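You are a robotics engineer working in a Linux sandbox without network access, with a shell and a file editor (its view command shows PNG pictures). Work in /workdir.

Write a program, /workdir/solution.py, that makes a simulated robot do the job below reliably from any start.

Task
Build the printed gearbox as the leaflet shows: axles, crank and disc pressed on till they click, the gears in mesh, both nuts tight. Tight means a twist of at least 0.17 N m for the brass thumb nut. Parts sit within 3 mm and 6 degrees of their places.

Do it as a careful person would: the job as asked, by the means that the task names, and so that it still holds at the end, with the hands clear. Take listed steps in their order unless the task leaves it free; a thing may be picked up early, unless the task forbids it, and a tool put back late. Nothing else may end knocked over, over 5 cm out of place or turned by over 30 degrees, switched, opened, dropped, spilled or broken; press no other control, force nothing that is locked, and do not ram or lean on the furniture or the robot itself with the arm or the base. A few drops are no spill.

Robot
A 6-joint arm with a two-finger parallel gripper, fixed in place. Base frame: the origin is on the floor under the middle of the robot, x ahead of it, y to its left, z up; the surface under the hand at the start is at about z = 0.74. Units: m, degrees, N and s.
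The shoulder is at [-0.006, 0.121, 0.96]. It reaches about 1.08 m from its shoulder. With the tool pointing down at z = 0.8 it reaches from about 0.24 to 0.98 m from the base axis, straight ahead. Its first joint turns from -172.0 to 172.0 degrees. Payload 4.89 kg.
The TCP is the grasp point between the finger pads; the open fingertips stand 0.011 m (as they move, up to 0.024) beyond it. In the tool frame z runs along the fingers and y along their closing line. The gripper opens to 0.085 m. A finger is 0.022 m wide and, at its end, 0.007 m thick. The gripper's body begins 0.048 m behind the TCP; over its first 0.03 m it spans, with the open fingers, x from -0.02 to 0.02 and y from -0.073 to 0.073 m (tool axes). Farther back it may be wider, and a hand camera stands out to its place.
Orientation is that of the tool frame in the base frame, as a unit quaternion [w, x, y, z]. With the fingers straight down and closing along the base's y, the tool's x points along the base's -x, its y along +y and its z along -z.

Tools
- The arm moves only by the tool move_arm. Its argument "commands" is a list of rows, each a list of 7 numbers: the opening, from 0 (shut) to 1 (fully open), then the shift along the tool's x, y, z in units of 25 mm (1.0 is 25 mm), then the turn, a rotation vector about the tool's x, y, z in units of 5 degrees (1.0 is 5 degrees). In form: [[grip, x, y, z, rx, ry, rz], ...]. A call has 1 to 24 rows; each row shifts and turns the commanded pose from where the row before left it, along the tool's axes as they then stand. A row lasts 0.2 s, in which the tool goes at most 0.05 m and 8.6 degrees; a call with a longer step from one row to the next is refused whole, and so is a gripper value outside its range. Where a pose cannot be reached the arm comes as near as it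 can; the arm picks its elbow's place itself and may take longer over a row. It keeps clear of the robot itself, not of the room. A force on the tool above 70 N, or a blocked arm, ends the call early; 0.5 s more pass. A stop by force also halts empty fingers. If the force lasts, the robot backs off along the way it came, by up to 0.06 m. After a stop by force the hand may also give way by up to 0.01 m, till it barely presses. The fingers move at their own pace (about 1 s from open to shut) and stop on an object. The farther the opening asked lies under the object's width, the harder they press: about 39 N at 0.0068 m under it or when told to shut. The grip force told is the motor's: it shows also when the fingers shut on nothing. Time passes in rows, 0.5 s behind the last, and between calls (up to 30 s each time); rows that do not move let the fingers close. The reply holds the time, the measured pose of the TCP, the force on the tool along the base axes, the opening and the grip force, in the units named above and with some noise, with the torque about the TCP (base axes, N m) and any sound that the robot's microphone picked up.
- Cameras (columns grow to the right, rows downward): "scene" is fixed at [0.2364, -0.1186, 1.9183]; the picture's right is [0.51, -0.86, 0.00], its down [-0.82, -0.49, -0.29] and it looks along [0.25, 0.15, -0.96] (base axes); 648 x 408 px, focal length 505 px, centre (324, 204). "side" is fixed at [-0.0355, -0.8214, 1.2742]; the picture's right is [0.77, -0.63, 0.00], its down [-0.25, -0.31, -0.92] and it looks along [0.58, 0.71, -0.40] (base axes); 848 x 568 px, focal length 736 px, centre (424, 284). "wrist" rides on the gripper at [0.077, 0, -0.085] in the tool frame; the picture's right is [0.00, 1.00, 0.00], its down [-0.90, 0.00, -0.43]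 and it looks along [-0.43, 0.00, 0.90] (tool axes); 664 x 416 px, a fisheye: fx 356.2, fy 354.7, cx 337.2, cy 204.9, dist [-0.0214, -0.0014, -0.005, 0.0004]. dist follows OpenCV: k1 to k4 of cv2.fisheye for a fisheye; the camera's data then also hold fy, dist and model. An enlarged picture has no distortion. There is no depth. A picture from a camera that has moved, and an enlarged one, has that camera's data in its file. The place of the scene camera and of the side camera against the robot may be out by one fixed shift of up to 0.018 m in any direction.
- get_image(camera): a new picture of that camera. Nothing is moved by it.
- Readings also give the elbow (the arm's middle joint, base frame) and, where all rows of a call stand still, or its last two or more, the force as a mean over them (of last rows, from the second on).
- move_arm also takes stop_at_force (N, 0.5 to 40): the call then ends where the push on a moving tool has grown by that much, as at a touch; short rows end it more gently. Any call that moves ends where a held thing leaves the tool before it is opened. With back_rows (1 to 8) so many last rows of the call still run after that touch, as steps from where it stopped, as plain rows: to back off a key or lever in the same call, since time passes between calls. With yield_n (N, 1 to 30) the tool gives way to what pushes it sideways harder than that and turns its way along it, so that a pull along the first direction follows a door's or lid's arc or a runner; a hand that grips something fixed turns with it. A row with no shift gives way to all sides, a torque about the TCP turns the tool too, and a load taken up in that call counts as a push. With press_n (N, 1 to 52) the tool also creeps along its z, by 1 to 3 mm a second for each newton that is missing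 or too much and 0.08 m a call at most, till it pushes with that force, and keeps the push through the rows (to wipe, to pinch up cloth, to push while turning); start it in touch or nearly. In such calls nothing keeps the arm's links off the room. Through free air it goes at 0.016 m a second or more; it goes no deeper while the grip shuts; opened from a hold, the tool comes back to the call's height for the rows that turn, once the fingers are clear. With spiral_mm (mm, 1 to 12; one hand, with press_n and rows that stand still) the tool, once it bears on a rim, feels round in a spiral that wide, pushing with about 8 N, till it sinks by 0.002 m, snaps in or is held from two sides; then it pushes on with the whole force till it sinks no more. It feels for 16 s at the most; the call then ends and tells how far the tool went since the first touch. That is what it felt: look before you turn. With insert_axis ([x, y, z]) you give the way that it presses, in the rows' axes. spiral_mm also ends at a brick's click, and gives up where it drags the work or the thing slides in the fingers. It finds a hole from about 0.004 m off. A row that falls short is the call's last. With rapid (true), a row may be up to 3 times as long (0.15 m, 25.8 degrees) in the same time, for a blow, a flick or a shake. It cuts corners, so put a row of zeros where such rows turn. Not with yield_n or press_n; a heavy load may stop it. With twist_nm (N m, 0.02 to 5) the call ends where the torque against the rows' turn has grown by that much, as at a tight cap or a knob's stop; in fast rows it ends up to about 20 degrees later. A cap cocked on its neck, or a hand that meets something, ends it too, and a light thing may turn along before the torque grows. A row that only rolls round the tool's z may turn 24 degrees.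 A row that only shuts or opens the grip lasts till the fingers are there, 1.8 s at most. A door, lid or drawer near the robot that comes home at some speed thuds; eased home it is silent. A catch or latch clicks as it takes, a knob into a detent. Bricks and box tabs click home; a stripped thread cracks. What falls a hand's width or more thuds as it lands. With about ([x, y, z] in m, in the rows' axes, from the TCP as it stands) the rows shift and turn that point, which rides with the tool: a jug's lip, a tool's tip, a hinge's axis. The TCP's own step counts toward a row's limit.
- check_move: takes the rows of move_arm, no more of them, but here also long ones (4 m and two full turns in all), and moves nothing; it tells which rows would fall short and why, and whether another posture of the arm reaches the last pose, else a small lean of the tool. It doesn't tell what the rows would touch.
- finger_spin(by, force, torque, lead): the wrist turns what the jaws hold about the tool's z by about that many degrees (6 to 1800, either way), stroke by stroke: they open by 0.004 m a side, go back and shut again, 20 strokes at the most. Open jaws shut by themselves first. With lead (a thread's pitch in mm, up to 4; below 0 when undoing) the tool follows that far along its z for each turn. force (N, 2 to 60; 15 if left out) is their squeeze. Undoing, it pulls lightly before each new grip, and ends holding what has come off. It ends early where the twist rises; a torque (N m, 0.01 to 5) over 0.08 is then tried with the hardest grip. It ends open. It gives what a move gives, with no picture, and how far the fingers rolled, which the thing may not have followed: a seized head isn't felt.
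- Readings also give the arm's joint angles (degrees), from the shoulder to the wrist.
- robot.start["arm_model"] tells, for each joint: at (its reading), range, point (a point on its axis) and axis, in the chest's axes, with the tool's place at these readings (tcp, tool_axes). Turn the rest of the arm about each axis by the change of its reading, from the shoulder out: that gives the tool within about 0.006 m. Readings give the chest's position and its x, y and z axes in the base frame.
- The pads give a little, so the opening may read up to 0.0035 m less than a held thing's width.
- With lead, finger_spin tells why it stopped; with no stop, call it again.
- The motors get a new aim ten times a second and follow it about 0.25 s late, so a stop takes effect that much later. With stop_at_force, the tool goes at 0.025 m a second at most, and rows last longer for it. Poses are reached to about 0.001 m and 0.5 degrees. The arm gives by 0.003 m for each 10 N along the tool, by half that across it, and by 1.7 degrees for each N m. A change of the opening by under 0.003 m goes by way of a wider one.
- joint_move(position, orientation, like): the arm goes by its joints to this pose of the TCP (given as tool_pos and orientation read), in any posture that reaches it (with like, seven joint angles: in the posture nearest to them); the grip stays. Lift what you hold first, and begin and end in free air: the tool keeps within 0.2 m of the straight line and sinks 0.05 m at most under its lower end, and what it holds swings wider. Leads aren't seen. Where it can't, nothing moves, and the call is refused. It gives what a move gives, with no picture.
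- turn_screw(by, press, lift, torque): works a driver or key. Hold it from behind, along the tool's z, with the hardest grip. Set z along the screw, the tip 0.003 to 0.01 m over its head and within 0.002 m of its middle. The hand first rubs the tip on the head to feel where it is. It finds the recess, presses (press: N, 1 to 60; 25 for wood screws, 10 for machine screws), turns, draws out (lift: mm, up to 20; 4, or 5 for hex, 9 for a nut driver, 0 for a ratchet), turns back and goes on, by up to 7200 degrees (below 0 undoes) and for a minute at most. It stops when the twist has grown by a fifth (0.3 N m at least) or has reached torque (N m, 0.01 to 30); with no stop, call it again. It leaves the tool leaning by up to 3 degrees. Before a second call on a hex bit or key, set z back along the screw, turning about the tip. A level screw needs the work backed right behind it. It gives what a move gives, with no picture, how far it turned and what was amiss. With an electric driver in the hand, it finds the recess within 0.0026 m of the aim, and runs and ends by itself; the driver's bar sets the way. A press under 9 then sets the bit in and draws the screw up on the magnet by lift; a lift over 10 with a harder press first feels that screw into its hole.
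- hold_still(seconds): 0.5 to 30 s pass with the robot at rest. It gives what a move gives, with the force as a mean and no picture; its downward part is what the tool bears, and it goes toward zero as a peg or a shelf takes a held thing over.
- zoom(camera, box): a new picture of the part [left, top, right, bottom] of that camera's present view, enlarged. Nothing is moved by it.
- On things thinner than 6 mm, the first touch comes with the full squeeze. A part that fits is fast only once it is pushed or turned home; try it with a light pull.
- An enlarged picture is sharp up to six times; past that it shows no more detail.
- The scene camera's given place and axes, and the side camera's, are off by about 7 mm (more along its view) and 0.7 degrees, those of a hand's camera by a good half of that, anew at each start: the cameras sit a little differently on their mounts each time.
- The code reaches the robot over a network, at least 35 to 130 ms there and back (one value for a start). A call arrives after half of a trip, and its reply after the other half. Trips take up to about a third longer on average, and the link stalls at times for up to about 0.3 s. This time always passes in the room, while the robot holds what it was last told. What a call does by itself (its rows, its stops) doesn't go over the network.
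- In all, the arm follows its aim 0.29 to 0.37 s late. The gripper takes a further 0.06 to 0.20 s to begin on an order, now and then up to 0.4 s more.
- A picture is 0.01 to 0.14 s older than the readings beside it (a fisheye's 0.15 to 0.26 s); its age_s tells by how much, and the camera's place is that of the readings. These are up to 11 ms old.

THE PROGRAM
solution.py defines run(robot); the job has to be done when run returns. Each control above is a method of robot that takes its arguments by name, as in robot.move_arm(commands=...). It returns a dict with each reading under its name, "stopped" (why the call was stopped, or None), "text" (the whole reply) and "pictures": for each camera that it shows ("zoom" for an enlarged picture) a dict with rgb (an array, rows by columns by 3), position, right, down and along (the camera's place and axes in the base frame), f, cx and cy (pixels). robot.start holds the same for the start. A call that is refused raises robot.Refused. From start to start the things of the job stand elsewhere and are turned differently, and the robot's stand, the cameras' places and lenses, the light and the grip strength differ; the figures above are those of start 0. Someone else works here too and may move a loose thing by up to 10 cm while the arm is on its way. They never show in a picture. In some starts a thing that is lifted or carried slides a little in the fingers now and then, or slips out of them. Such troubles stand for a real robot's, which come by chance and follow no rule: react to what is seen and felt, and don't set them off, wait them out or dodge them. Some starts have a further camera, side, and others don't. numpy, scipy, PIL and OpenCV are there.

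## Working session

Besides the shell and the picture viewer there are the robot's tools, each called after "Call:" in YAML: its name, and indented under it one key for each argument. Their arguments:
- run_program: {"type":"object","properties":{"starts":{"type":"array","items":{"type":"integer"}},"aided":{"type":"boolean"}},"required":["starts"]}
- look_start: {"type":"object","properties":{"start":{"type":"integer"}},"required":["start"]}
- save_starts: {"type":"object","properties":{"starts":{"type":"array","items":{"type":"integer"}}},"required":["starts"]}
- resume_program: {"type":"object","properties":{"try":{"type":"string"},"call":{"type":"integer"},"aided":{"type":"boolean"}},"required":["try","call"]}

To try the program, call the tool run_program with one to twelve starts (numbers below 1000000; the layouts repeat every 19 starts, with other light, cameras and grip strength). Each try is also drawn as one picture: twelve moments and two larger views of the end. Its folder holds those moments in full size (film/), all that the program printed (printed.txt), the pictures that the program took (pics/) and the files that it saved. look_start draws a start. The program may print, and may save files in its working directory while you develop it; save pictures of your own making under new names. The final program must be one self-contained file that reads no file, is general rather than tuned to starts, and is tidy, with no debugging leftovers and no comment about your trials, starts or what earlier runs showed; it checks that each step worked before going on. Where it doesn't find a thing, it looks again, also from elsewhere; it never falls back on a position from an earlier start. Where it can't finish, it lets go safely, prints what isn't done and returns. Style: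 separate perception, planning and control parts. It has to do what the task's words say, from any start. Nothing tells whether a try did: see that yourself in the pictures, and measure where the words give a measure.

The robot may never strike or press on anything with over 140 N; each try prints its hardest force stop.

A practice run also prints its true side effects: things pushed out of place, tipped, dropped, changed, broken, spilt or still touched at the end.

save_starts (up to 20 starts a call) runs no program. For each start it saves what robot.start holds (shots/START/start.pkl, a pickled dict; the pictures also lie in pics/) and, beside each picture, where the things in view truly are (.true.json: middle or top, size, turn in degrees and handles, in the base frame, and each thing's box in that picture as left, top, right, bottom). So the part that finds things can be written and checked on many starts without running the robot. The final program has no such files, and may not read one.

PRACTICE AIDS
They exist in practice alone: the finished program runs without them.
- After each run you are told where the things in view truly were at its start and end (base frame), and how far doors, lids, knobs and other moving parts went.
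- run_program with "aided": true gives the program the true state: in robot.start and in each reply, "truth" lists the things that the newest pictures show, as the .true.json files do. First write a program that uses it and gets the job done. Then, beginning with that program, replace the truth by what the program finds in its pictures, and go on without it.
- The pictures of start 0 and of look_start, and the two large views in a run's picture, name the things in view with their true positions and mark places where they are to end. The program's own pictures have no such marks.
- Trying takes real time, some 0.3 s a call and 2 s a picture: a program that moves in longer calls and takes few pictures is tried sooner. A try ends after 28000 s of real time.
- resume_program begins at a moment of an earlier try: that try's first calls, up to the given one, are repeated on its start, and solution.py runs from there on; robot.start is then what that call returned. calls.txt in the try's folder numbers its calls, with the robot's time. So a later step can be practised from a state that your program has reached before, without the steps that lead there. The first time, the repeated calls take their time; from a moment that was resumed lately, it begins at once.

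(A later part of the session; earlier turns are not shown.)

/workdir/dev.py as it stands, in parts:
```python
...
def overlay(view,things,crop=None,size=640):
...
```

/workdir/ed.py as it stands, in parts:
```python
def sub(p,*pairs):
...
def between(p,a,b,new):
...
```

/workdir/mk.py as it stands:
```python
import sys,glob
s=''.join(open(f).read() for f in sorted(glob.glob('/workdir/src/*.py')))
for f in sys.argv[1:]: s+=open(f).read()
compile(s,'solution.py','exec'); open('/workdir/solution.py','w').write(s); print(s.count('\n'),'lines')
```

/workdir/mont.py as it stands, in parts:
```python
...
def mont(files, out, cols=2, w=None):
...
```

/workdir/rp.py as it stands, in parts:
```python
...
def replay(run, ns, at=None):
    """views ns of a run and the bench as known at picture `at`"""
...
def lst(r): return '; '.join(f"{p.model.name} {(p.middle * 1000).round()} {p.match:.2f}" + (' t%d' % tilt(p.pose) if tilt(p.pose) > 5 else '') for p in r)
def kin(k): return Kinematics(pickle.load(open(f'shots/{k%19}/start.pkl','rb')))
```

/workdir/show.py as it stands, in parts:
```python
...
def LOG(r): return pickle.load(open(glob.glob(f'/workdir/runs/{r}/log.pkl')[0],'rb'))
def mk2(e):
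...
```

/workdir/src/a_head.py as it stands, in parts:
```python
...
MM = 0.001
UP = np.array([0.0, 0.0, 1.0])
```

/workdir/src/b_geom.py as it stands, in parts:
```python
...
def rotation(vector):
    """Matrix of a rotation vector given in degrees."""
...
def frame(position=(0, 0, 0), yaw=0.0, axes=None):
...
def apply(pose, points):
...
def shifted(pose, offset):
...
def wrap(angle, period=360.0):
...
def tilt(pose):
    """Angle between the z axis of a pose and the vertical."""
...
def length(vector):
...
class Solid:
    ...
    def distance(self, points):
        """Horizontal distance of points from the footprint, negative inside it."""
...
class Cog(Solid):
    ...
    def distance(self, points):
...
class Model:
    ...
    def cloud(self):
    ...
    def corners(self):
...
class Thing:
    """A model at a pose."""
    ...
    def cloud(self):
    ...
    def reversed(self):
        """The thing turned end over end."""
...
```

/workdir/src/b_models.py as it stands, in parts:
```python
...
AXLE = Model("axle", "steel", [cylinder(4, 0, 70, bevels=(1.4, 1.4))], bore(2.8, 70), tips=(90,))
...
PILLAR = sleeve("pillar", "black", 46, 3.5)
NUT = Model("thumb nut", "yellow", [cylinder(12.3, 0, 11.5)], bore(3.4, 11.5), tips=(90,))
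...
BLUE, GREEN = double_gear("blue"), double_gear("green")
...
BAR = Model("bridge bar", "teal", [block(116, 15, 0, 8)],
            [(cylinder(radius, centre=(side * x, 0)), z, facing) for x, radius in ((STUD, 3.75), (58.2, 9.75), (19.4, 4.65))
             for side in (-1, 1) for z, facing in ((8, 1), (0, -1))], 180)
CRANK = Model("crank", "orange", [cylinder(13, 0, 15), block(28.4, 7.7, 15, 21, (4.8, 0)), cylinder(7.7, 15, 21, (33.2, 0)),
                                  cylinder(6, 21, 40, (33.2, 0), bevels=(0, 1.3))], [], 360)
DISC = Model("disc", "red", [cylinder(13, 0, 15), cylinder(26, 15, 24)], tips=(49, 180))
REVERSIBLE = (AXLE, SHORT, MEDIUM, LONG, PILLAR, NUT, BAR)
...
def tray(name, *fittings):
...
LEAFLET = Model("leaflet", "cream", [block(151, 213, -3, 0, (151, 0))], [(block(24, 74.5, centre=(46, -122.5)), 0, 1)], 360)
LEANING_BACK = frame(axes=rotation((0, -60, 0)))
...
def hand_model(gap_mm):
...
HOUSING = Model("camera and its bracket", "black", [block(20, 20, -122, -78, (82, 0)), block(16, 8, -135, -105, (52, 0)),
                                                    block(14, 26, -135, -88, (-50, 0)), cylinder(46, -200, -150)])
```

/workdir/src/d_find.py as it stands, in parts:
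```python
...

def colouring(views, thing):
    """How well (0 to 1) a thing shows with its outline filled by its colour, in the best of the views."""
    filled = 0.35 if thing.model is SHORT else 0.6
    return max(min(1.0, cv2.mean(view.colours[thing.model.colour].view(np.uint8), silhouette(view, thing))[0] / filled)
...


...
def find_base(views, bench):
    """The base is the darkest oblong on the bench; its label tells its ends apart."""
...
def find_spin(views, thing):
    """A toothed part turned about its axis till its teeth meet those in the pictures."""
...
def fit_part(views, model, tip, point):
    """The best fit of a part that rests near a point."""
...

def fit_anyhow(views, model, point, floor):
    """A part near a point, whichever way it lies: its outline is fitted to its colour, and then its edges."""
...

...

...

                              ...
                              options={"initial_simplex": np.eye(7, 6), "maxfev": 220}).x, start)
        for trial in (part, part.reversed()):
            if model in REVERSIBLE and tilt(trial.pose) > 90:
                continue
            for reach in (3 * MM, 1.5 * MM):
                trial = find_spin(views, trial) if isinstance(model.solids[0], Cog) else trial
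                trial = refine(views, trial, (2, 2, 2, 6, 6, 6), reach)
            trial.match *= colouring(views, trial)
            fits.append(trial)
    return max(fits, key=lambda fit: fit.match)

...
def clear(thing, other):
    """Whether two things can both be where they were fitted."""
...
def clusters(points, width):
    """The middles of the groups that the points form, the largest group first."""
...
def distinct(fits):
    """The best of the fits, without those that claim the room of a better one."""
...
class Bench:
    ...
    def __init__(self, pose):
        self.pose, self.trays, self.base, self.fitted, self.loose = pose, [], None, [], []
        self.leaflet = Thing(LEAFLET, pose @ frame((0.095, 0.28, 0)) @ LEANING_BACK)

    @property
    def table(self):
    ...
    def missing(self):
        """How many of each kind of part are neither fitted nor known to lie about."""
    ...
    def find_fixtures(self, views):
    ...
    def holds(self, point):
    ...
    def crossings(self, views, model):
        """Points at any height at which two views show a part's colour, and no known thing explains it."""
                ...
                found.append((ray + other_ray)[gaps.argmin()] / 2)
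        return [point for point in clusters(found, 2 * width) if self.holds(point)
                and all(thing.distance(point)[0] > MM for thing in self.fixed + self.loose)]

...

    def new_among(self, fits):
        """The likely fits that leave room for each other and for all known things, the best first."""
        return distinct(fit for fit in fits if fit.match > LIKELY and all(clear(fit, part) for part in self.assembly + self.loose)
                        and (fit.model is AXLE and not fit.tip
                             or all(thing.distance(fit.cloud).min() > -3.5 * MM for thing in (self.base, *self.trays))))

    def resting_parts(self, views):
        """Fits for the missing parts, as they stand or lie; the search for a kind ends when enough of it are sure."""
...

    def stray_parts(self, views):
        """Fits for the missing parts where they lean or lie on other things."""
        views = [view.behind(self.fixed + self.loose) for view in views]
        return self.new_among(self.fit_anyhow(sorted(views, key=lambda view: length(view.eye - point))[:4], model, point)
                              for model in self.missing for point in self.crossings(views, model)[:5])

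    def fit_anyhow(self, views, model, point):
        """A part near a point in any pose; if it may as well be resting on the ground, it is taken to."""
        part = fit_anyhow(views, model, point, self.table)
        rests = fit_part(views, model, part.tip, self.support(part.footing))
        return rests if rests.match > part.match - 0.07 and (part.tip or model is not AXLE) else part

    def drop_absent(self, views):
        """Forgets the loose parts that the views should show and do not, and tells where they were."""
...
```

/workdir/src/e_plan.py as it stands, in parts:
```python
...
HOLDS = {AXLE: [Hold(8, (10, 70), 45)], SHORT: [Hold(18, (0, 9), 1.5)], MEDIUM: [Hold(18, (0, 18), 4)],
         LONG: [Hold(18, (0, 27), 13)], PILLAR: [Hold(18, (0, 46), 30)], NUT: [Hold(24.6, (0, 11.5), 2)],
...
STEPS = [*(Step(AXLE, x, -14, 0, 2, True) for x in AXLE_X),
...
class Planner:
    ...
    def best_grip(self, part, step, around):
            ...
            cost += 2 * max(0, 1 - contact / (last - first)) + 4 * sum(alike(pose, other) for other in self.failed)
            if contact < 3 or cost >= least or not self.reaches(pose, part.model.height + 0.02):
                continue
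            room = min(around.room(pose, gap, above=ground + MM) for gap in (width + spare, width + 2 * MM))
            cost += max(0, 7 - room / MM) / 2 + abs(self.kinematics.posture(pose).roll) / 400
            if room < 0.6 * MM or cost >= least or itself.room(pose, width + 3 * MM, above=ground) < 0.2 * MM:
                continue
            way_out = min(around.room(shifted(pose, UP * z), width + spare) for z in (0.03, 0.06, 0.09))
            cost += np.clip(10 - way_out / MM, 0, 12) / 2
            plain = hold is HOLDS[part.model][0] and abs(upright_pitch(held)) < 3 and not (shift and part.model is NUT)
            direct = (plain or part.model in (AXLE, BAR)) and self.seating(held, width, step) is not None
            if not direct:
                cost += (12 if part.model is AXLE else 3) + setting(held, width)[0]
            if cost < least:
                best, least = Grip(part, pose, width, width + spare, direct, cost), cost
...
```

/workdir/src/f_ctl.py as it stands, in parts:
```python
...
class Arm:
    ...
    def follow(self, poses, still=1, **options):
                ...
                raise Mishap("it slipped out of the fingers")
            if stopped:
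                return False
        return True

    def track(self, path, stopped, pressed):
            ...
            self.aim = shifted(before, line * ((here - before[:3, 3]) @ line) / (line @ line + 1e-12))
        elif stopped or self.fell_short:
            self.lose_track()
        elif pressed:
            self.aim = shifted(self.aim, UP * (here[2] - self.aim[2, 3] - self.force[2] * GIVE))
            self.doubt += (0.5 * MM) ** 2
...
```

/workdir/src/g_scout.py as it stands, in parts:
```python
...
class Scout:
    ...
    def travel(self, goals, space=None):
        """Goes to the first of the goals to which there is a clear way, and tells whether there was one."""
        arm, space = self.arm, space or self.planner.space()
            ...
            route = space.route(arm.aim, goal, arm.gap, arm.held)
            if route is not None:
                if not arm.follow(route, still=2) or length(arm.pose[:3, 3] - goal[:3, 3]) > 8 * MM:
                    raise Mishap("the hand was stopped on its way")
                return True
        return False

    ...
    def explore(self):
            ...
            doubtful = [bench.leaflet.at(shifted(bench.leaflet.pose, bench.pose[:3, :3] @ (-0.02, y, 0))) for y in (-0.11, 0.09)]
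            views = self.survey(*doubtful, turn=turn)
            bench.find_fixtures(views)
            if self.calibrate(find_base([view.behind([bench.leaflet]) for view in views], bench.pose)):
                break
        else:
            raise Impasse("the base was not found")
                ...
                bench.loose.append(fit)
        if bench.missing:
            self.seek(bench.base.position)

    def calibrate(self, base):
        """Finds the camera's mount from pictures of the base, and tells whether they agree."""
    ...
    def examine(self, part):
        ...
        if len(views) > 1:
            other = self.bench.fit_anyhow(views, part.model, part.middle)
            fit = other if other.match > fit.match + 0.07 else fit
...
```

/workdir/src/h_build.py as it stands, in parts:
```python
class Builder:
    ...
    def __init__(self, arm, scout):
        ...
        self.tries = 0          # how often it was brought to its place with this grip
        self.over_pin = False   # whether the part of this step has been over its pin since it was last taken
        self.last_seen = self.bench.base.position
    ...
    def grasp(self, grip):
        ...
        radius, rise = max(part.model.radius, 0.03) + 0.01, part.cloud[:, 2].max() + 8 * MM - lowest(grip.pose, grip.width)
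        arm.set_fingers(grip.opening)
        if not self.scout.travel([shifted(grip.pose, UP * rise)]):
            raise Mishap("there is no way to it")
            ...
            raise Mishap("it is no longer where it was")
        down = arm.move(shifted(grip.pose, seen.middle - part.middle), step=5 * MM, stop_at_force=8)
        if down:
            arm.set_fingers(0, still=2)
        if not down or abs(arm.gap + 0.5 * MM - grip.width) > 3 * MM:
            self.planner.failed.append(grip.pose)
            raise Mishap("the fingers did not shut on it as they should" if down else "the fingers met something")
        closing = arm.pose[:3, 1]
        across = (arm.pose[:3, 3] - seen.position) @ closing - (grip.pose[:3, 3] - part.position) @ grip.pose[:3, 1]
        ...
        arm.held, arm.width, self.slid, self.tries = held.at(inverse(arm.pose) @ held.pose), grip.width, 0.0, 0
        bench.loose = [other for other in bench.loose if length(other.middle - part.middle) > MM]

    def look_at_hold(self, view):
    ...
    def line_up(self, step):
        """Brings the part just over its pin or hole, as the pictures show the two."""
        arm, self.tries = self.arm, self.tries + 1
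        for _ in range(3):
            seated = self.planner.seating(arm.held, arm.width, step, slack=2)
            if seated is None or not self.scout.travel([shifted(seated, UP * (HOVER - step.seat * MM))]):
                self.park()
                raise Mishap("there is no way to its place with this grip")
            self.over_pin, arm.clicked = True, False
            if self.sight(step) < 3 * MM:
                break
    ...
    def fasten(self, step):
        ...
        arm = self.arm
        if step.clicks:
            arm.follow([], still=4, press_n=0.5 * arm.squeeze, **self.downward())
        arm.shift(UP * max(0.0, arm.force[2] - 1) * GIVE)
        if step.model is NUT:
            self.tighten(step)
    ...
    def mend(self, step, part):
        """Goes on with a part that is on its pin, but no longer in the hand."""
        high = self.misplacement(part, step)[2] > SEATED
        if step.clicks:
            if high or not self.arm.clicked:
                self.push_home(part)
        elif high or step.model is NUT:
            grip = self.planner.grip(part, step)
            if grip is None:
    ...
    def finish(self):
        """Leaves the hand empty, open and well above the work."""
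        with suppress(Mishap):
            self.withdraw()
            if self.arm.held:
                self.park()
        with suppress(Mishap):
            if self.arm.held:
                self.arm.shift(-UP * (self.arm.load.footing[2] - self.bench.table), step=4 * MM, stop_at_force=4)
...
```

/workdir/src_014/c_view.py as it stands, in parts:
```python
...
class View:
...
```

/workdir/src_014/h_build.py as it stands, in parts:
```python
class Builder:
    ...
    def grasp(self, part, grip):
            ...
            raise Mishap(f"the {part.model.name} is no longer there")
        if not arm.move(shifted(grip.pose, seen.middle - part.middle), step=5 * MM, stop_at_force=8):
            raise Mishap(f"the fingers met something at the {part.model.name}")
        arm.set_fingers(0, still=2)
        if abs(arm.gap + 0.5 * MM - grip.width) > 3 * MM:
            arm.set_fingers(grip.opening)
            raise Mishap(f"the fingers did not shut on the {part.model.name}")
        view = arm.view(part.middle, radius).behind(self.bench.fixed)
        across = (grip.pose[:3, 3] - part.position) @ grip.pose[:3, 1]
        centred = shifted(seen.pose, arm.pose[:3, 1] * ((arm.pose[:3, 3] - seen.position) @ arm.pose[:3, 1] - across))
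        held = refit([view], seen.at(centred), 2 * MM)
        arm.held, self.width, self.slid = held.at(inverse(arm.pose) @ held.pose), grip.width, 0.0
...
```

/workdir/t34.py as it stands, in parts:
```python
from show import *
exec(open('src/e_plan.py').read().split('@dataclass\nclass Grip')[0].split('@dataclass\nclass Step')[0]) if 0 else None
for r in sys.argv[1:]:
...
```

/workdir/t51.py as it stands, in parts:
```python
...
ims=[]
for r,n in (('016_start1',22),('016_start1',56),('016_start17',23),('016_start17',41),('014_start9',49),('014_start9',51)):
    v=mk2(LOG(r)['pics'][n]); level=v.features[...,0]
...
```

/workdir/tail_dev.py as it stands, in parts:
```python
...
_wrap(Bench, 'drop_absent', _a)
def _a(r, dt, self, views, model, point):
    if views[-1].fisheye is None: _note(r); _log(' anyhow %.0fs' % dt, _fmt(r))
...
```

```bash
cd /workdir; cat > t52.py <<'EOF'
from rp import *
def rod(view, thing):
    runs=np.arange(-8*MM,thing.model.height+9*MM,2*MM); line=apply(thing.pose,runs[:,None]*UP)
    across=np.cross(thing.pose[:3,2],thing.middle-view.eye)
    points=line[:,None]+np.linspace(-1,1,9)[:,None]*across/length(across)*thing.model.radius
    rows=view.sample(view.features,view.project(points))[...,0]
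    inside=(abs(runs-thing.model.height/2)<thing.model.height/2-3*MM)&view.shows(line)
    if inside.sum()<8: return 0,0,0,0
    dev=np.sqrt(((rows-np.median(rows[inside],0))**2).mean(1))
    return np.median(dev[inside]),dev[inside].mean(),dev[:3].mean(),dev[-3:].mean()
for r,ns,tag in (('016_start1',(25,26,27,51,58,59,60,61),'T'),('016_start17',(43,44,45),'T'),('016_start17',(26,27,28,55,60),'F'),):
    P=LOG(r)['pics']
    for n in ns:
        e=P[n]; v=mk2(e)
        for name,pose,m in e['things'][-1:]:
            print(tag,r,n,name,round(m,2),np.round(rod(v,Thing(MODELS[name],pose)),3))
for r,ns in (('016_start1',(22,23,24)),('016_start1',(55,56,57)),('016_start17',(22,23,24)),('016_start17',(40,41,42))):
    views,B=replay(r,ns); 
    for f in B.resting_parts(views):
        print(r,ns[0],lst([f]),[np.round(rod(v,f),2).tolist() for v in views])
EOF
python mk.py tail_dev.py >/dev/null; python t52.py
```

```text
T 016_start1 25 axle 0.79 [0.044 0.048 0.439 0.469]
T 016_start1 26 axle 0.57 [0.064 0.072 0.409 0.377]
T 016_start1 27 axle 0.7 [0.048 0.048 0.35  0.349]
T 016_start1 51 axle 0.63 [0.043 0.046 0.348 0.352]
T 016_start1 58 axle 0.84 [0.147 0.165 0.357 0.631]
T 016_start1 59 axle 0.85 [0.086 0.114 0.467 0.619]
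T 016_start1 60 axle 0.82 [0.13  0.156 0.365 0.63 ]
T 016_start1 61 axle 0.81 [0.088 0.12  0.615 0.462]
T 016_start17 43 axle 0.77 [0.081 0.09  0.431 0.671]
T 016_start17 44 axle 0.57 [0.237 0.217 0.67  0.514]
T 016_start17 45 axle 0.55 [0.241 0.251 0.394 0.765]
F 016_start17 26 axle 0.46 [0.251 0.318 0.312 0.638]
F 016_start17 27 axle 0.43 [0.282 0.413 0.443 0.844]
F 016_start17 28 axle 0.41 [0.322 0.448 0.295 0.778]
F 016_start17 55 axle 0.45 [0.281 0.383 0.762 0.199]
F 016_start17 60 axle 0.46 [0.267 0.384 0.195 0.765]
016_start1 22 axle [574. 284. 743.] 0.87 t90 [[0.029999999329447746, 0.029999999329447746, 0.23000000417232513, 0.20999999344348907], [0.019999999552965164, 0.019999999552965164, 0.23000000417232513, 0.20999999344348907], [0.019999999552965164, 0.019999999552965164, 0.23999999463558197, 0.20999999344348907]]
016_start1 55 axle [583. 173. 765.] 0.76 t90 [[0.029999999329447746, 0.03999999910593033, 0.49000000953674316, 0.27000001072883606], [0.029999999329447746, 0.03999999910593033, 0.550000011920929, 0.25999999046325684], [0.019999999552965164, 0.09000000357627869, 0.5299999713897705, 0.4099999964237213]]
016_start1 55 axle [860.  34. 743.] 0.57 t90 [[0.019999999552965164, 0.029999999329447746, 0.17000000178813934, 1.25], [0.019999999552965164, 0.019999999552965164, 0.14000000059604645, 0.029999999329447746], [0.019999999552965164, 0.019999999552965164, 0.12999999523162842, 0.029999999329447746]]
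016_start1 55 axle [865. 292. 743.] 0.51 t90 [[0.019999999552965164, 0.019999999552965164, 0.029999999329447746, 0.05999999865889549], [0.029999999329447746, 0.029999999329447746, 0.03999999910593033, 0.03999999910593033], [0.029999999329447746, 0.029999999329447746, 0.029999999329447746, 0.07000000029802322]]
016_start1 55 axle [863. 201. 743.] 0.45 t90 [[0.029999999329447746, 0.03999999910593033, 0.09000000357627869, 0.019999999552965164], [0.03999999910593033, 0.03999999910593033, 0.11999999731779099, 0.05000000074505806], [0.009999999776482582, 0.009999999776482582, 0.029999999329447746, 0.8799999952316284]]
016_start17 22 axle [ 820. -142.  749.] 0.67 t90 [[0.03999999910593033, 0.05000000074505806, 0.05000000074505806, 0.4699999988079071], [0.029999999329447746, 0.03999999910593033, 0.07999999821186066, 0.4300000071525574], [0.029999999329447746, 0.05000000074505806, 0.05999999865889549, 0.41999998688697815]]
016_start17 22 axle [640. -58. 765.] 0.57 t90 [[0.019999999552965164, 0.029999999329447746, 0.36000001430511475, 0.47999998927116394], [0.029999999329447746, 0.03999999910593033, 0.2800000011920929, 0.5699999928474426], [0.029999999329447746, 0.029999999329447746, 0.33000001311302185, 0.6499999761581421]]
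016_start17 22 axle [671. -57. 765.] 0.53 t90 [[0.10000000149011612, 0.14000000059604645, 0.12999999523162842, 0.4399999976158142], [0.10000000149011612, 0.11999999731779099, 0.1599999964237213, 0.5600000023841858], [0.11999999731779099, 0.1599999964237213, 0.11999999731779099, 0.5299999713897705]]
016_start17 22 axle [ 637. -183.  743.] 0.52 t90 [[0.03999999910593033, 0.03999999910593033, 0.3799999952316284, 0.05999999865889549], [0.05999999865889549, 0.05000000074505806, 0.3400000035762787, 0.27000001072883606], [0.05000000074505806, 0.05000000074505806, 0.2199999988079071, 0.03999999910593033]]
016_start17 22 axle [582. 102. 765.] 0.47 t90 [[0.03999999910593033, 0.09000000357627869, 0.18000000715255737, 0.30000001192092896], [0.05000000074505806, 0.07000000029802322, 0.2199999988079071, 0.9800000190734863], [0, 0, 0, 0]]
016_start17 22 axle [ 813. -232.  749.] 0.46 t90 [[0, 0, 0, 0], [0.17000000178813934, 0.1899999976158142, 0.07999999821186066, 0.25999999046325684], [0.05000000074505806, 0.09000000357627869, 0.029999999329447746, 0.20000000298023224]]
016_start17 22 axle [908.  -0. 743.] 0.42 t90 [[0.029999999329447746, 0.029999999329447746, 0.05999999865889549, 0.09000000357627869], [0.029999999329447746, 0.029999999329447746, 0.05000000074505806, 0.5799999833106995], [0.019999999552965164, 0.019999999552965164, 0.07000000029802322, 0.03999999910593033]]
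016_start17 22 axle [896. 165. 743.] 0.41 t90 [[0, 0, 0, 0], [0.019999999552965164, 0.019999999552965164, 0.07000000029802322, 0.029999999329447746], [0.03999999910593033, 0.029999999329447746, 0.07000000029802322, 0.05999999865889549]]
016_start17 40 axle [ 771. -144.  743.] 0.71 t90 [[0.029999999329447746, 0.029999999329447746, 0.03999999910593033, 0.05999999865889549], [0.019999999552965164, 0.019999999552965164, 0.029999999329447746, 0.05999999865889549], [0.019999999552965164, 0.019999999552965164, 0.029999999329447746, 0.03999999910593033]]
016_start17 40 axle [640. 225. 743.] 0.58 t90 [[0.019999999552965164, 0.019999999552965164, 0.029999999329447746, 0.009999999776482582], [0.019999999552965164, 0.029999999329447746, 0.05999999865889549, 0.019999999552965164], [0, 0, 0, 0]]
016_start17 40 axle [654. -67. 765.] 0.49 t90 [[0.1899999976158142, 0.2199999988079071, 0.5299999713897705, 0.33000001311302185], [0.1899999976158142, 0.1899999976158142, 0.5400000214576721, 0.3799999952316284], [0.23999999463558197, 0.23999999463558197, 0.5199999809265137, 0.33000001311302185]]
016_start17 40 axle [913. -52. 743.] 0.42 t90 [[0.03999999910593033, 0.03999999910593033, 0.03999999910593033, 0.05999999865889549], [0.019999999552965164, 0.019999999552965164, 0.03999999910593033, 0.029999999329447746], [0.03999999910593033, 0.03999999910593033, 0.009999999776482582, 0.03999999910593033]]
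016_start17 40 axle [ 815. -207.  749.] 0.40 t90 [[0, 0, 0, 0], [0.27000001072883606, 0.25999999046325684, 0.25999999046325684, 0.550000011920929], [0.23999999463558197, 0.23000000417232513, 0.36000001430511475, 0.28999999165534973]]
```

```bash
cd /workdir; cp -r src src_016; cat ed.py; cat > p1.py <<'EOF'
from ed import *
sub('src/d_find.py',
('''def colouring(views, thing):
    """How well (0 to 1) a thing shows with its outline filled by its colour, in the best of the views."""
    filled''','''def sheen(view, rod):
    """How much more a rod's stripes of light change at both of its ends than along it; None if it does not show."""
    runs = np.arange(-8 * MM, rod.model.height + 9 * MM, 2 * MM)
    line, across = apply(rod.pose, runs[:, None] * UP), np.cross(rod.pose[:3, 2], rod.middle - view.eye)
    inside = (abs(runs - rod.model.height / 2) < rod.model.height / 2 - 3 * MM) & view.shows(line)
    if inside.sum() < 8:
        return None
    points = line[:, None] + np.linspace(-1, 1, 9)[:, None] * across / length(across) * rod.model.radius
    stripes = view.sample(view.features, view.project(points))[..., 0]
    change = length(stripes - np.median(stripes[inside], axis=0)) / 3
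    return min(change[:3].mean(), change[-3:].mean()) - change[inside].mean()


def colouring(views, thing):
    """How well (0 to 1) a thing shows with its outline filled by its colour, or by its sheen if it is of steel."""
    if thing.model is AXLE:
        return np.clip(np.mean([one for one in (sheen(view, thing) for view in views) if one is not None] or 0) / 0.12, 0, 1)
    filled'''),
('''        for trial in (part, part.reversed()):
            if model in REVERSIBLE and tilt(trial.pose) > 90:
                continue
            for reach in (3 * MM, 1.5 * MM):
                trial = find_spin(views, trial) if isinstance(model.solids[0], Cog) else trial
                trial = refine(views, trial, (2, 2, 2, 6, 6, 6), reach)
            trial.match *= colouring(views, trial)
            fits.append(trial)
''','''        fits += [fit_freely(views, trial) for trial in (part, part.reversed()) if model not in REVERSIBLE or tilt(trial.pose) <= 90]
'''),
('''def fit_anyhow(views, model, point, floor):''','''def fit_freely(views, part):
    """A part fitted to the edges near it, free to shift and turn every way."""
    for reach in (3 * MM, 1.5 * MM):
        part = find_spin(views, part) if isinstance(part.model.solids[0], Cog) else part
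        part = refine(views, part, (2, 2, 2, 6, 6, 6), reach)
    part.match *= colouring(views, part)
    return part


def fit_anyhow(views, model, point, floor):'''),
('''    def fit_anyhow(self, views, model, point):
        """A part near a point in any pose; if it may as well be resting on the ground, it is taken to."""
        part = fit_anyhow(views, model, point, self.table)
''','''    def fit_anyhow(self, views, model, point, *guesses):
        """A part near a point in any pose; if it may as well be resting on the ground, it is taken to."""
        part = max([fit_anyhow(views, model, point, self.table), *(fit_freely(views, guess) for guess in guesses)],
                   key=lambda fit: fit.match)
'''),
)
sub('src/g_scout.py',
('other = self.bench.fit_anyhow(views, part.model, part.middle)','other = self.bench.fit_anyhow(views, part.model, part.middle, part)'))
sub('tail_dev.py',('def _a(r, dt, self, views, model, point):','def _a(r, dt, self, views, model, point, *g):'))
EOF
python p1.py; python mk.py tail_dev.py; cat > t53.py <<'EOF'
from rp import *
import time
for r,ns in (('016_start1',(22,23,24)),('016_start1',(55,56,57)),('016_start17',(22,23,24)),('016_start17',(40,41,42))):
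    views,B=replay(r,ns); B.loose=[p for p in B.loose if p.match>.6]
    t=time.time(); R=B.resting_parts(views); print(r,ns[0],dict((m.name,n) for m,n in B.missing.items()),lst(R),'%.0fs'%(time.time()-t))
    B.loose+=R
    if B.missing:
        t=time.time(); print('  cross',(np.array(B.crossings([v.behind(B.fixed+B.loose) for v in views],AXLE))*1000).round().tolist()); print('  stray',lst(B.stray_parts(views)),'%.0fs'%(time.time()-t))
EOF
python t53.py
```

```text
def sub(p,*pairs):
    p='/workdir/'+p; s=open(p).read()
    for a,b in pairs:
        assert s.count(a)==1,(p,a,s.count(a)); s=s.replace(a,b)
    open(p,'w').write(s)
def between(p,a,b,new):
    p='/workdir/'+p; s=open(p).read(); i=s.index(a); j=s.index(b,i) if b else len(s); open(p,'w').write(s[:i]+new+s[j:])
2156 lines
016_start1 22 {'axle': 1, 'pinion': 1, 'blue gear': 1} axle [574. 284. 743.] 0.87 t90; pinion [658. -39. 778.] 0.72 2s
  cross [[570.0, 280.0, 749.0], [493.0, -98.0, 794.0], [494.0, -152.0, 748.0], [626.0, -17.0, 779.0], [563.0, 275.0, 775.0], [458.0, 69.0, 759.0], [476.0, 189.0, 793.0], [579.0, 322.0, 767.0], [575.0, 388.0, 779.0], [644.0, 164.0, 825.0], [556.0, 404.0, 817.0], [717.0, 278.0, 819.0], [812.0, 382.0, 759.0], [737.0, 336.0, 827.0], [478.0, 77.0, 847.0], [700.0, 269.0, 811.0]]
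  stray  1s
016_start1 55 {'axle': 1, 'pinion': 1, 'blue gear': 1} axle [583. 173. 765.] 0.76 t90; pinion [658. -39. 778.] 0.72; axle [295. 501. 743.] 0.66 t90 16s
  cross [[556.0, 166.0, 834.0], [492.0, 192.0, 779.0], [860.0, 28.0, 743.0], [783.0, 285.0, 745.0], [500.0, 206.0, 847.0], [680.0, 119.0, 767.0], [659.0, 147.0, 825.0], [730.0, 280.0, 827.0], [836.0, 176.0, 769.0], [755.0, 173.0, 847.0], [737.0, 306.0, 837.0], [861.0, 286.0, 747.0], [768.0, 312.0, 793.0], [843.0, 429.0, 797.0], [875.0, 29.0, 773.0], [860.0, 90.0, 769.0], [854.0, 85.0, 751.0]]
  stray  1s
016_start17 22 {'axle': 1, 'blue gear': 1, 'green gear': 1, 'output gear': 1} axle [640. -58. 765.] 0.57 t90; output gear [831.  52. 759.] 0.56; blue gear [ 763. -287.  754.] 0.51; green gear [ 521. -131.  748.] 0.47; axle [582. 102. 765.] 0.47 t90 42s
016_start17 40 {'axle': 2, 'blue gear': 1, 'green gear': 1, 'output gear': 1} axle [652. -66. 765.] 0.71 t90; green gear [ 521. -131.  748.] 0.62; blue gear [ 763. -287.  754.] 0.54; output gear [832.  52. 759.] 0.46 55s
  cross [[669.0, -26.0, 764.0], [750.0, 172.0, 845.0], [604.0, 85.0, 815.0], [730.0, 5.0, 767.0], [913.0, -13.0, 784.0], [642.0, -70.0, 829.0], [576.0, -24.0, 747.0], [601.0, -12.0, 791.0], [718.0, 252.0, 769.0], [795.0, 177.0, 757.0], [988.0, -74.0, 767.0], [929.0, -63.0, 813.0], [593.0, 96.0, 837.0], [627.0, 106.0, 813.0], [634.0, -85.0, 847.0], [663.0, 142.0, 743.0], [939.0, 15.0, 767.0], [921.0, 63.0, 771.0], [930.0, -16.0, 767.0], [792.0, -186.0, 781.0], [641.0, -44.0, 821.0], [797.0, -194.0, 771.0], [651.0, -68.0, 771.0], [912.0, -44.0, 743.0], [1007.0, -98.0, 751.0], [602.0, 64.0, 847.0], [941.0, -5.0, 835.0], [951.0, -3.0, 827.0], [790.0, 209.0, 835.0]]
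  stray  25s
```

```bash
cd /workdir; cat > t53.py <<'EOF'
from rp import *
import time
views,B=replay('016_start17',(40,41,42)); B.loose=[p for p in B.loose if p.match>.6]
vs=[v.behind(B.fixed+B.loose) for v in views]
for p in ([576,-24,747],[601,-12,791],[588,-21,757]):
    t=time.time(); f=B.fit_anyhow(vs,AXLE,np.array(p)*MM); print(lst([f]),time.time()-t)
ims=[overlay(v,[f]) for v in vs]
views,B=replay('016_start1',(55,56,57)); 
f=fit_part(views,AXLE,90,np.array([.295,.501,.7393])); ims+=[overlay(v,[f]) for v in views]
mont(ims,'v/a.png',3,600)
EOF
python t53.py
```

```text
axle [590. -22. 743.] 0.77 t90 5.802649736404419
axle [602.  -6. 777.] 0.01 t13 4.290546655654907
axle [590. -22. 743.] 0.78 t90 5.271207332611084
```

View /workdir/v/a.png

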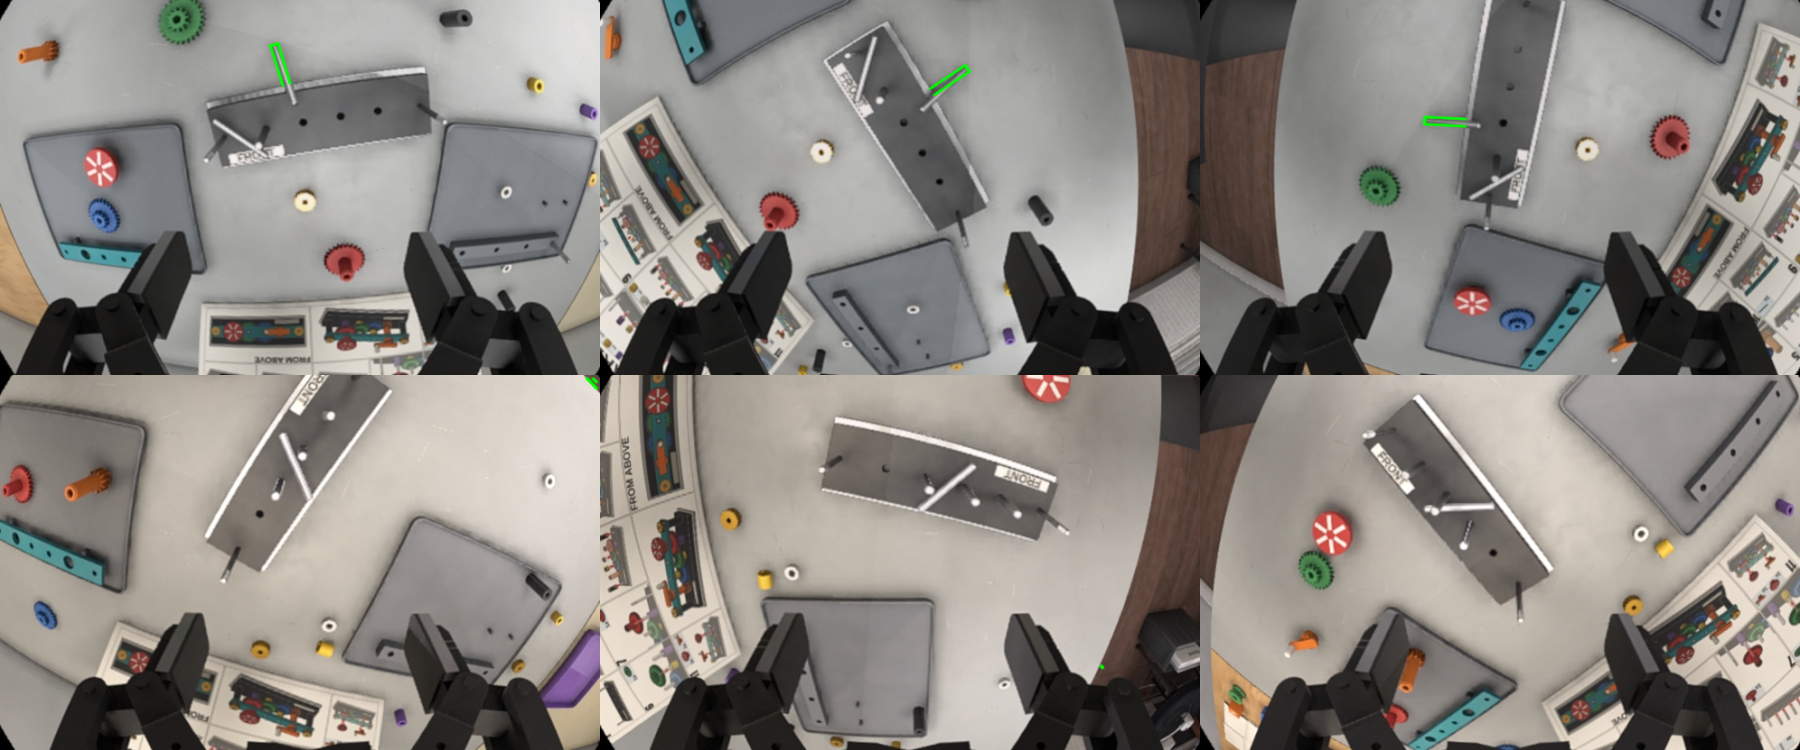

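```bash
cd /workdir; cat > p2.py <<'EOF'
from ed import *
sub('src/d_find.py',
('''    def new_among(self, fits):
        """The likely fits that leave room for each other and for all known things, the best first."""
        return distinct(fit for fit in fits if fit.match > LIKELY and all(clear(fit, part) for part in self.assembly + self.loose)
                        and (fit.model is AXLE and not fit.tip
                             or all(thing.distance(fit.cloud).min() > -3.5 * MM for thing in (self.base, *self.trays))))
''','''    def embeds(self, part):
        """Whether a part would stick in the base or in a tray."""
        return any(thing.distance(part.cloud).min() < -3.5 * MM for thing in (self.base, *self.trays))

    def new_among(self, fits):
        """The likely fits that leave room for each other and for all known things, the best first."""
        return distinct(fit for fit in fits if fit.match > LIKELY and all(clear(fit, part) for part in self.assembly + self.loose)
                        and (fit.model is AXLE and not fit.tip or not self.embeds(fit))
                        and not any(fit.model is other.model and length(fit.middle - other.middle) < 5 * MM for other in self.mistaken))
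'''),
('''        return rests if rests.match > part.match - 0.07 and (part.tip or model is not AXLE) else part''',
 '''        return rests if rests.match > part.match - 0.07 and (part.tip or model is not AXLE) and not self.embeds(rests) else part'''),
('''        self.leaflet = Thing(LEAFLET, pose @ frame((0.095, 0.28, 0)) @ LEANING_BACK)
''','''        self.leaflet = Thing(LEAFLET, pose @ frame((0.095, 0.28, 0)) @ LEANING_BACK)
        self.mistaken = []    # fits where the fingers then found nothing
'''),
('''        return [point for point in clusters(found, 2 * width) if self.holds(point)
''','''        return [point for point in clusters(found, 2 * width) if self.holds(point) and self.leaflet.distance(point)[0] > 8 * MM
'''),
('''    def stray_parts(self, views):
        """Fits for the missing parts where they lean or lie on other things."""
        views = [view.behind(self.fixed + self.loose) for view in views]
        return self.new_among(self.fit_anyhow(sorted(views, key=lambda view: length(view.eye - point))[:4], model, point)
                              for model in self.missing for point in self.crossings(views, model)[:5])
''','''    def stray_parts(self, views):
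        """Fits for the missing parts where they lean or lie on other things."""
        views = [view.behind(self.fixed + self.loose) for view in views]
        return self.new_among(self.fit_anyhow(sorted(views, key=lambda view: length(view.eye - point))[:4], model, point)
                              for model in self.missing for point in self.crossings(views, model)[:8])
'''),
)
EOF
python p2.py; python mk.py tail_dev.py; python t53.py
```

```text
2161 lines
axle [586. -24. 741.] 0.72 t72 5.785899639129639
axle [602.  -6. 777.] 0.01 t13 4.2014851570129395
axle [588. -22. 753.] 0.66 t68 5.644773721694946
```

```bash
cd /workdir; cat > t54.py <<'EOF'
from rp import *
import time,cProfile,pstats
L=LOG('016_start16'); n=len(L['pics'])-1
for e in L['pics'][-8:]: print(e['n'],e['tag'],[(t[0],round(t[2],2)) for t in e['things']])
e=[e for e in L['pics'] if e['things']][-1]
views,B=replay('016_start16',[e['n']],at=e['n'])
part=Thing(DISC,e['things'][-1][1],.5); B.loose=[part]; print(lst([part]), B.base.position, apply(B.base.pose,STEPS[-1].place))
P=Planner(kin(16),B)
import signal
def h(*a): raise KeyboardInterrupt
signal.signal(signal.SIGALRM,h); signal.alarm(40)
pr=cProfile.Profile()
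try: pr.runcall(P.grip,part,STEPS[-1])
except KeyboardInterrupt: pass
pstats.Stats(pr).sort_stats('cumtime').print_stats(10)
EOF
python t54.py 2>&1 | grep -v '^$' | cut -c1-160; python show.py 2 016_start16 $(python -c "
from rp import *
P=LOG('016_start16')['pics']; print(','.join(str(e['n']) for e in [e for e in P if e['tag'].startswith('close')][-2:]))")
```

```text
279 scan<survey []
280 close_up<examine []
281 close_up<examine []
282 close_up<examine [('disc', np.float64(0.06)), ('disc', np.float64(0.52))]
283 close_up<examine []
284 close_up<examine []
285 close_up<examine [('disc', np.float64(0.06)), ('disc', np.float64(0.52))]
286 revisit<choose []
disc [512. -37. 845.] 0.50 t179 [0.468  0.001  0.7391] [ 0.5124 -0.0367  0.8171]
         4037387 function calls (4006655 primitive calls) in 39.997 seconds
   Ordered by: cumulative time
   List reduced from 150 to 10 due to restriction <10>
   ncalls  tottime  percall  cumtime  percall filename:lineno(function)
        1    0.000    0.000   40.004   40.004 all:1380(grip)
  30733/1    0.042    0.000   39.969   39.969 {built-in method builtins.min}
        1    0.000    0.000   39.969   39.969 all:1385(<genexpr>)
        1    0.151    0.151   39.969   39.969 all:1387(best_grip)
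     4728    3.327    0.001   32.782    0.007 all:1139(room)
     9455    5.309    0.001   24.172    0.003 all:213(distance)
     2657    0.016    0.000   18.914    0.007 all:1404(<genexpr>)
    75661    5.468    0.000   18.727    0.000 all:109(distance)
   253382   12.894    0.000   12.894    0.000 {method 'reduce' of 'numpy.ufunc' objects}
     2956    0.028    0.000   11.967    0.004 all:1408(<genexpr>)
```

View /workdir/v/a.png

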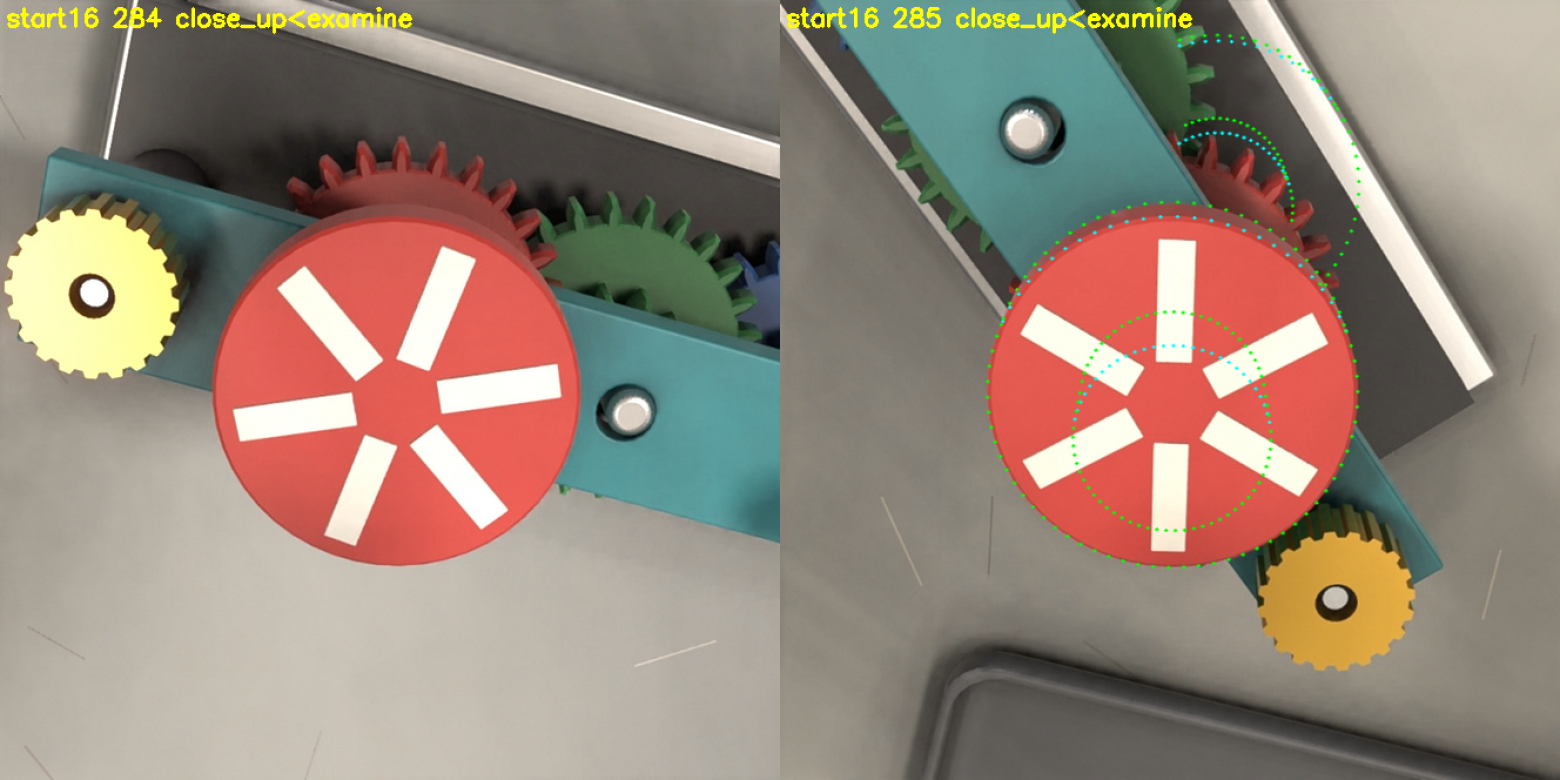

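```bash
cd /workdir; cat > p3.py <<'EOF'
from ed import *
sub('src/e_plan.py',
('''            if contact < 3 or cost >= least or not self.reaches(pose, part.model.height + 0.02):
                continue
            room =''','''            if contact < 3 or cost >= least or not self.reaches(pose, part.model.height + 0.02):
                continue
            plain = hold is HOLDS[part.model][0] and abs(upright_pitch(held)) < 3 and not (shift and part.model is NUT)
            direct, detour = plain or part.model in (AXLE, BAR), (12 if part.model is AXLE else 3) + setting(held, width)[0]
            if not direct and cost + detour >= least:
                continue
            room ='''),
('''            cost += np.clip(10 - way_out / MM, 0, 12) / 2
            plain = hold is HOLDS[part.model][0] and abs(upright_pitch(held)) < 3 and not (shift and part.model is NUT)
            direct = (plain or part.model in (AXLE, BAR)) and self.seating(held, width, step) is not None
            if not direct:
                cost += (12 if part.model is AXLE else 3) + setting(held, width)[0]
''','''            cost += max(0, 10 - way_out / MM) / 2 + 15 * (way_out < min(room, 4 * MM) - MM)
            direct = direct and self.seating(held, width, step) is not None
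            cost += 0 if direct else detour
'''))
sub('src/f_ctl.py',
('''            if stopped:
                return False
        return True
''','''            if stopped or self.fell_short:
                return not stopped
        return True
'''))
sub('src/g_scout.py',
('''        """Goes to the first of the goals to which there is a clear way, and tells whether there was one."""''',
 '''        """Goes to the first of the goals that the arm can get to by a clear way, and tells whether there was one."""'''),
('''            if route is not None:
                if not arm.follow(route, still=2) or length(arm.pose[:3, 3] - goal[:3, 3]) > 8 * MM:
                    raise Mishap("the hand was stopped on its way")
                return True
''','''            if route is not None and not arm.follow(route, still=2):
                raise Mishap("the hand was stopped on its way")
            if route is not None and length(arm.pose[:3, 3] - goal[:3, 3]) < 8 * MM:
                return True
'''),
('''            views = self.survey(*doubtful, turn=turn)
            bench.find_fixtures(views)
            if self.calibrate(find_base([view.behind([bench.leaflet]) for view in views], bench.pose)):
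                break
''','''            with suppress(Mishap):
                views = self.survey(*doubtful, turn=turn)
                bench.find_fixtures(views)
                if self.calibrate(find_base([view.behind([bench.leaflet]) for view in views], bench.pose)):
                    break
'''),
('''        if bench.missing:
            self.seek(bench.base.position)
''','''        if bench.missing:
            with suppress(Mishap):
                self.seek(bench.base.position)
'''))
sub('src/h_build.py',
('''        self.over_pin = False   # whether the part of this step has been over its pin since it was last taken''',
 '''        self.brought = False    # whether the part of this step has gone towards its pin since it was last taken'''),
('''        arm.set_fingers(grip.opening)
        if not self''','''        self.planner.failed.append(grip.pose)
        arm.set_fingers(grip.opening)
        if not self'''),
('''        down = arm.move(shifted(grip.pose, seen.middle - part.middle), step=5 * MM, stop_at_force=8)
        if down:
            arm.set_fingers(0, still=2)
        if not down or abs(arm.gap + 0.5 * MM - grip.width) > 3 * MM:
            self.planner.failed.append(grip.pose)
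            raise Mishap("the fingers did not shut on it as they should" if down else "the fingers met something")
''','''        if not arm.move(shifted(grip.pose, seen.middle - part.middle), step=5 * MM, stop_at_force=8):
            raise Mishap("the fingers met something")
        arm.set_fingers(0, still=2)
        if arm.gap < 2 * MM and part.match < SURE:
            bench.mistaken.append(part)
            bench.forget(part)
        if abs(arm.gap + 0.5 * MM - grip.width) > 3 * MM:
            raise Mishap("the fingers did not shut on it as they should")
        self.planner.failed.pop()
'''),
('''        bench.loose = [other for other in bench.loose if length(other.middle - part.middle) > MM]
''','''        bench.forget(part)
'''),
('''        arm, self.tries = self.arm, self.tries + 1
        for _ in range(3):
''','''        arm, self.tries = self.arm, self.tries + 1
        self.brought, arm.clicked = True, False
        for _ in range(3):
'''),
('''            self.over_pin, arm.clicked = True, False
''',''),
('''        high = self.misplacement(part, step)[2] > SEATED
        if step.clicks:
            if high or not self.arm.clicked:
                self.push_home(part)
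        elif high or step.model is NUT:
''','''        if step.clicks:
            self.push_home(part)
        elif self.misplacement(part, step)[2] > SEATED or step.model is NUT:
'''),
)
s=open('src/h_build.py').read().replace('over_pin','brought'); open('src/h_build.py','w').write(s)
sub('src/d_find.py',
('''    def drop_absent(self, views):''','''    def forget(self, part):
        self.loose = [other for other in self.loose if length(other.middle - part.middle) > MM]

    def drop_absent(self, views):'''))
EOF
python p3.py; python mk.py tail_dev.py; python t50.py | head -9;  python t54.py 2>&1 | grep -v '^$' | cut -c1-160 | sed -n 10,18p
```

```text
2170 lines
disc [448.  -4. 751.] 0.93; thumb nut [749.  56. 745.] 0.92; bridge bar [ 678. -185.  761.] 0.92; medium spacer [682.  10. 748.] 0.88; thumb nut [627. 330. 751.] 0.87; pillar [777. 386. 762.] 0.86; crank [451. 124. 759.] 0.81; pillar [357. 374. 762.] 0.76; short spacer [600. 401. 750.] 0.74; green gear [ 458. -106.  748.] 0.57; output gear [ 315. -250.  759.] 0.52
[[-0.656  0.731 -0.188  0.865]
 [ 0.702  0.683  0.201 -0.147]
 [ 0.276  0.    -0.961  0.774]
 [ 0.     0.     0.     1.   ]] 7.660773588030617 0.0414
start [ 0.8756 -0.1644  0.8475] Posture(swivel=np.float64(-22.09422450434677), roll=np.float64(27.650108927544533), stretch=np.float64(0.941237473447397), reach=np.float64(0.8651168506005338), skew=np.float64(4.839848098160302), wrist=array([[ 0.9023, -0.1973,  1.0857],
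       [ 0.8108, -0.1602,  1.1011],
       [ 0.763 , -0.2779,  1.1011]])) 0.03
goal [ 0.8652 -0.147   0.7907] Posture(swivel=np.float64(-21.784358676809866), roll=np.float64(24.309435212246882), stretch=np.float64(0.9436550717726159), reach=np.float64(0.8729516180450227), skew=np.float64(6.732204957598924), wrist=array([[ 0.9107, -0.1957,  1.0233],
         9447125 function calls (9302121 primitive calls) in 39.983 seconds
   Ordered by: cumulative time
   List reduced from 149 to 10 due to restriction <10>
   ncalls  tottime  percall  cumtime  percall filename:lineno(function)
     4652    2.526    0.001   70.655    0.015 all:1289(setting)
 145004/1    0.139    0.000   40.005   40.005 {built-in method builtins.min}
        1    0.000    0.000   39.980   39.980 all:1388(<genexpr>)
        1    0.005    0.005   39.980   39.980 all:1390(best_grip)
   130471    2.707    0.000   14.349    0.000 all:1053(hand_axes)
```

```bash
cd /workdir; cat > p4.py <<'EOF'
from ed import *
between('src/e_plan.py','def lowest(pose, gap):','def alike(','''def hanging(up, gap):
    """How far the hand, with a margin for the camera, hangs under the TCP if `up` is the vertical in the tool's frame."""
    return np.maximum(-(up @ hand_model(round(gap / MM)).corners.T).min(-1), 4 * MM - (up @ HOUSING.corners.T).min(-1))


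def lowest(pose, gap):
    return pose[2, 3] - hanging(pose[2, :3], gap)


''')
between('src/e_plan.py','''    options = []
    for tip in range(-180, 180, 5):''','class Planner','''    pitches = np.arange(-65, 61, 5) + upright_pitch(held) % 5
    ups = np.column_stack([np.sin(np.radians(pitches)), 0 * pitches, -np.cos(np.radians(pitches))])
    amiss = abs(abs(wrap(pitches - upright_pitch(held))) - 90 * (held.model is AXLE))
    part, hand = -(ups @ held.cloud.T).min(1), hanging(ups, width) + 1.2 * MM
    costs = amiss / 8 + np.maximum(0, hand - part) / (2 * MM) + np.maximum(0, abs(pitches) - 50) / 10
    return min(zip(costs, pitches, np.maximum(part, hand)))


''')
EOF
cat > t55.py <<'EOF'
from rp import *
import time
rng=np.random.default_rng(0); out=[]
for m in (AXLE,BLUE,CRANK,PILLAR,DISC):
    for a in (0,8,-24,50,93,-130.3,178):
        held=Thing(m,frame((0.003,0,.03),axes=np.diag([-1.,1,-1])@rotation((0,a,0))))
        out.append(setting(held,.02))
print(np.round(np.array(out),4).tolist())
EOF
python t55.py > /tmp/a.txt; python p4.py; python mk.py tail_dev.py; python t55.py > /tmp/b.txt; python -c "
import numpy as np
a=np.array(eval(open('/tmp/a.txt').read())); b=np.array(eval(open('/tmp/b.txt').read())); d=abs(a-b).max(1)>1e-3; print(np.hstack([a,b])[d].round(3))"; time python t54.py 2>&1 | grep -v '^$' | cut -c1-160 | sed -n 10,16p
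```

```text
2172 lines
[[9.655e+00 6.530e+01 3.500e-02 9.780e+00 6.030e+01 3.900e-02]
 [9.655e+00 6.530e+01 2.700e-02 9.780e+00 6.030e+01 3.200e-02]]
         8099869 function calls (8056308 primitive calls) in 31.273 seconds
   Ordered by: cumulative time
   List reduced from 151 to 10 due to restriction <10>
   ncalls  tottime  percall  cumtime  percall filename:lineno(function)
        1    0.000    0.000   31.340   31.340 all:1385(grip)
  43562/1    0.362    0.000   31.319   31.319 {built-in method builtins.min}
        2    0.000    0.000   31.319   15.659 all:1390(<genexpr>)
real	0m32.509s
user	0m32.485s
sys	0m0.185s
```

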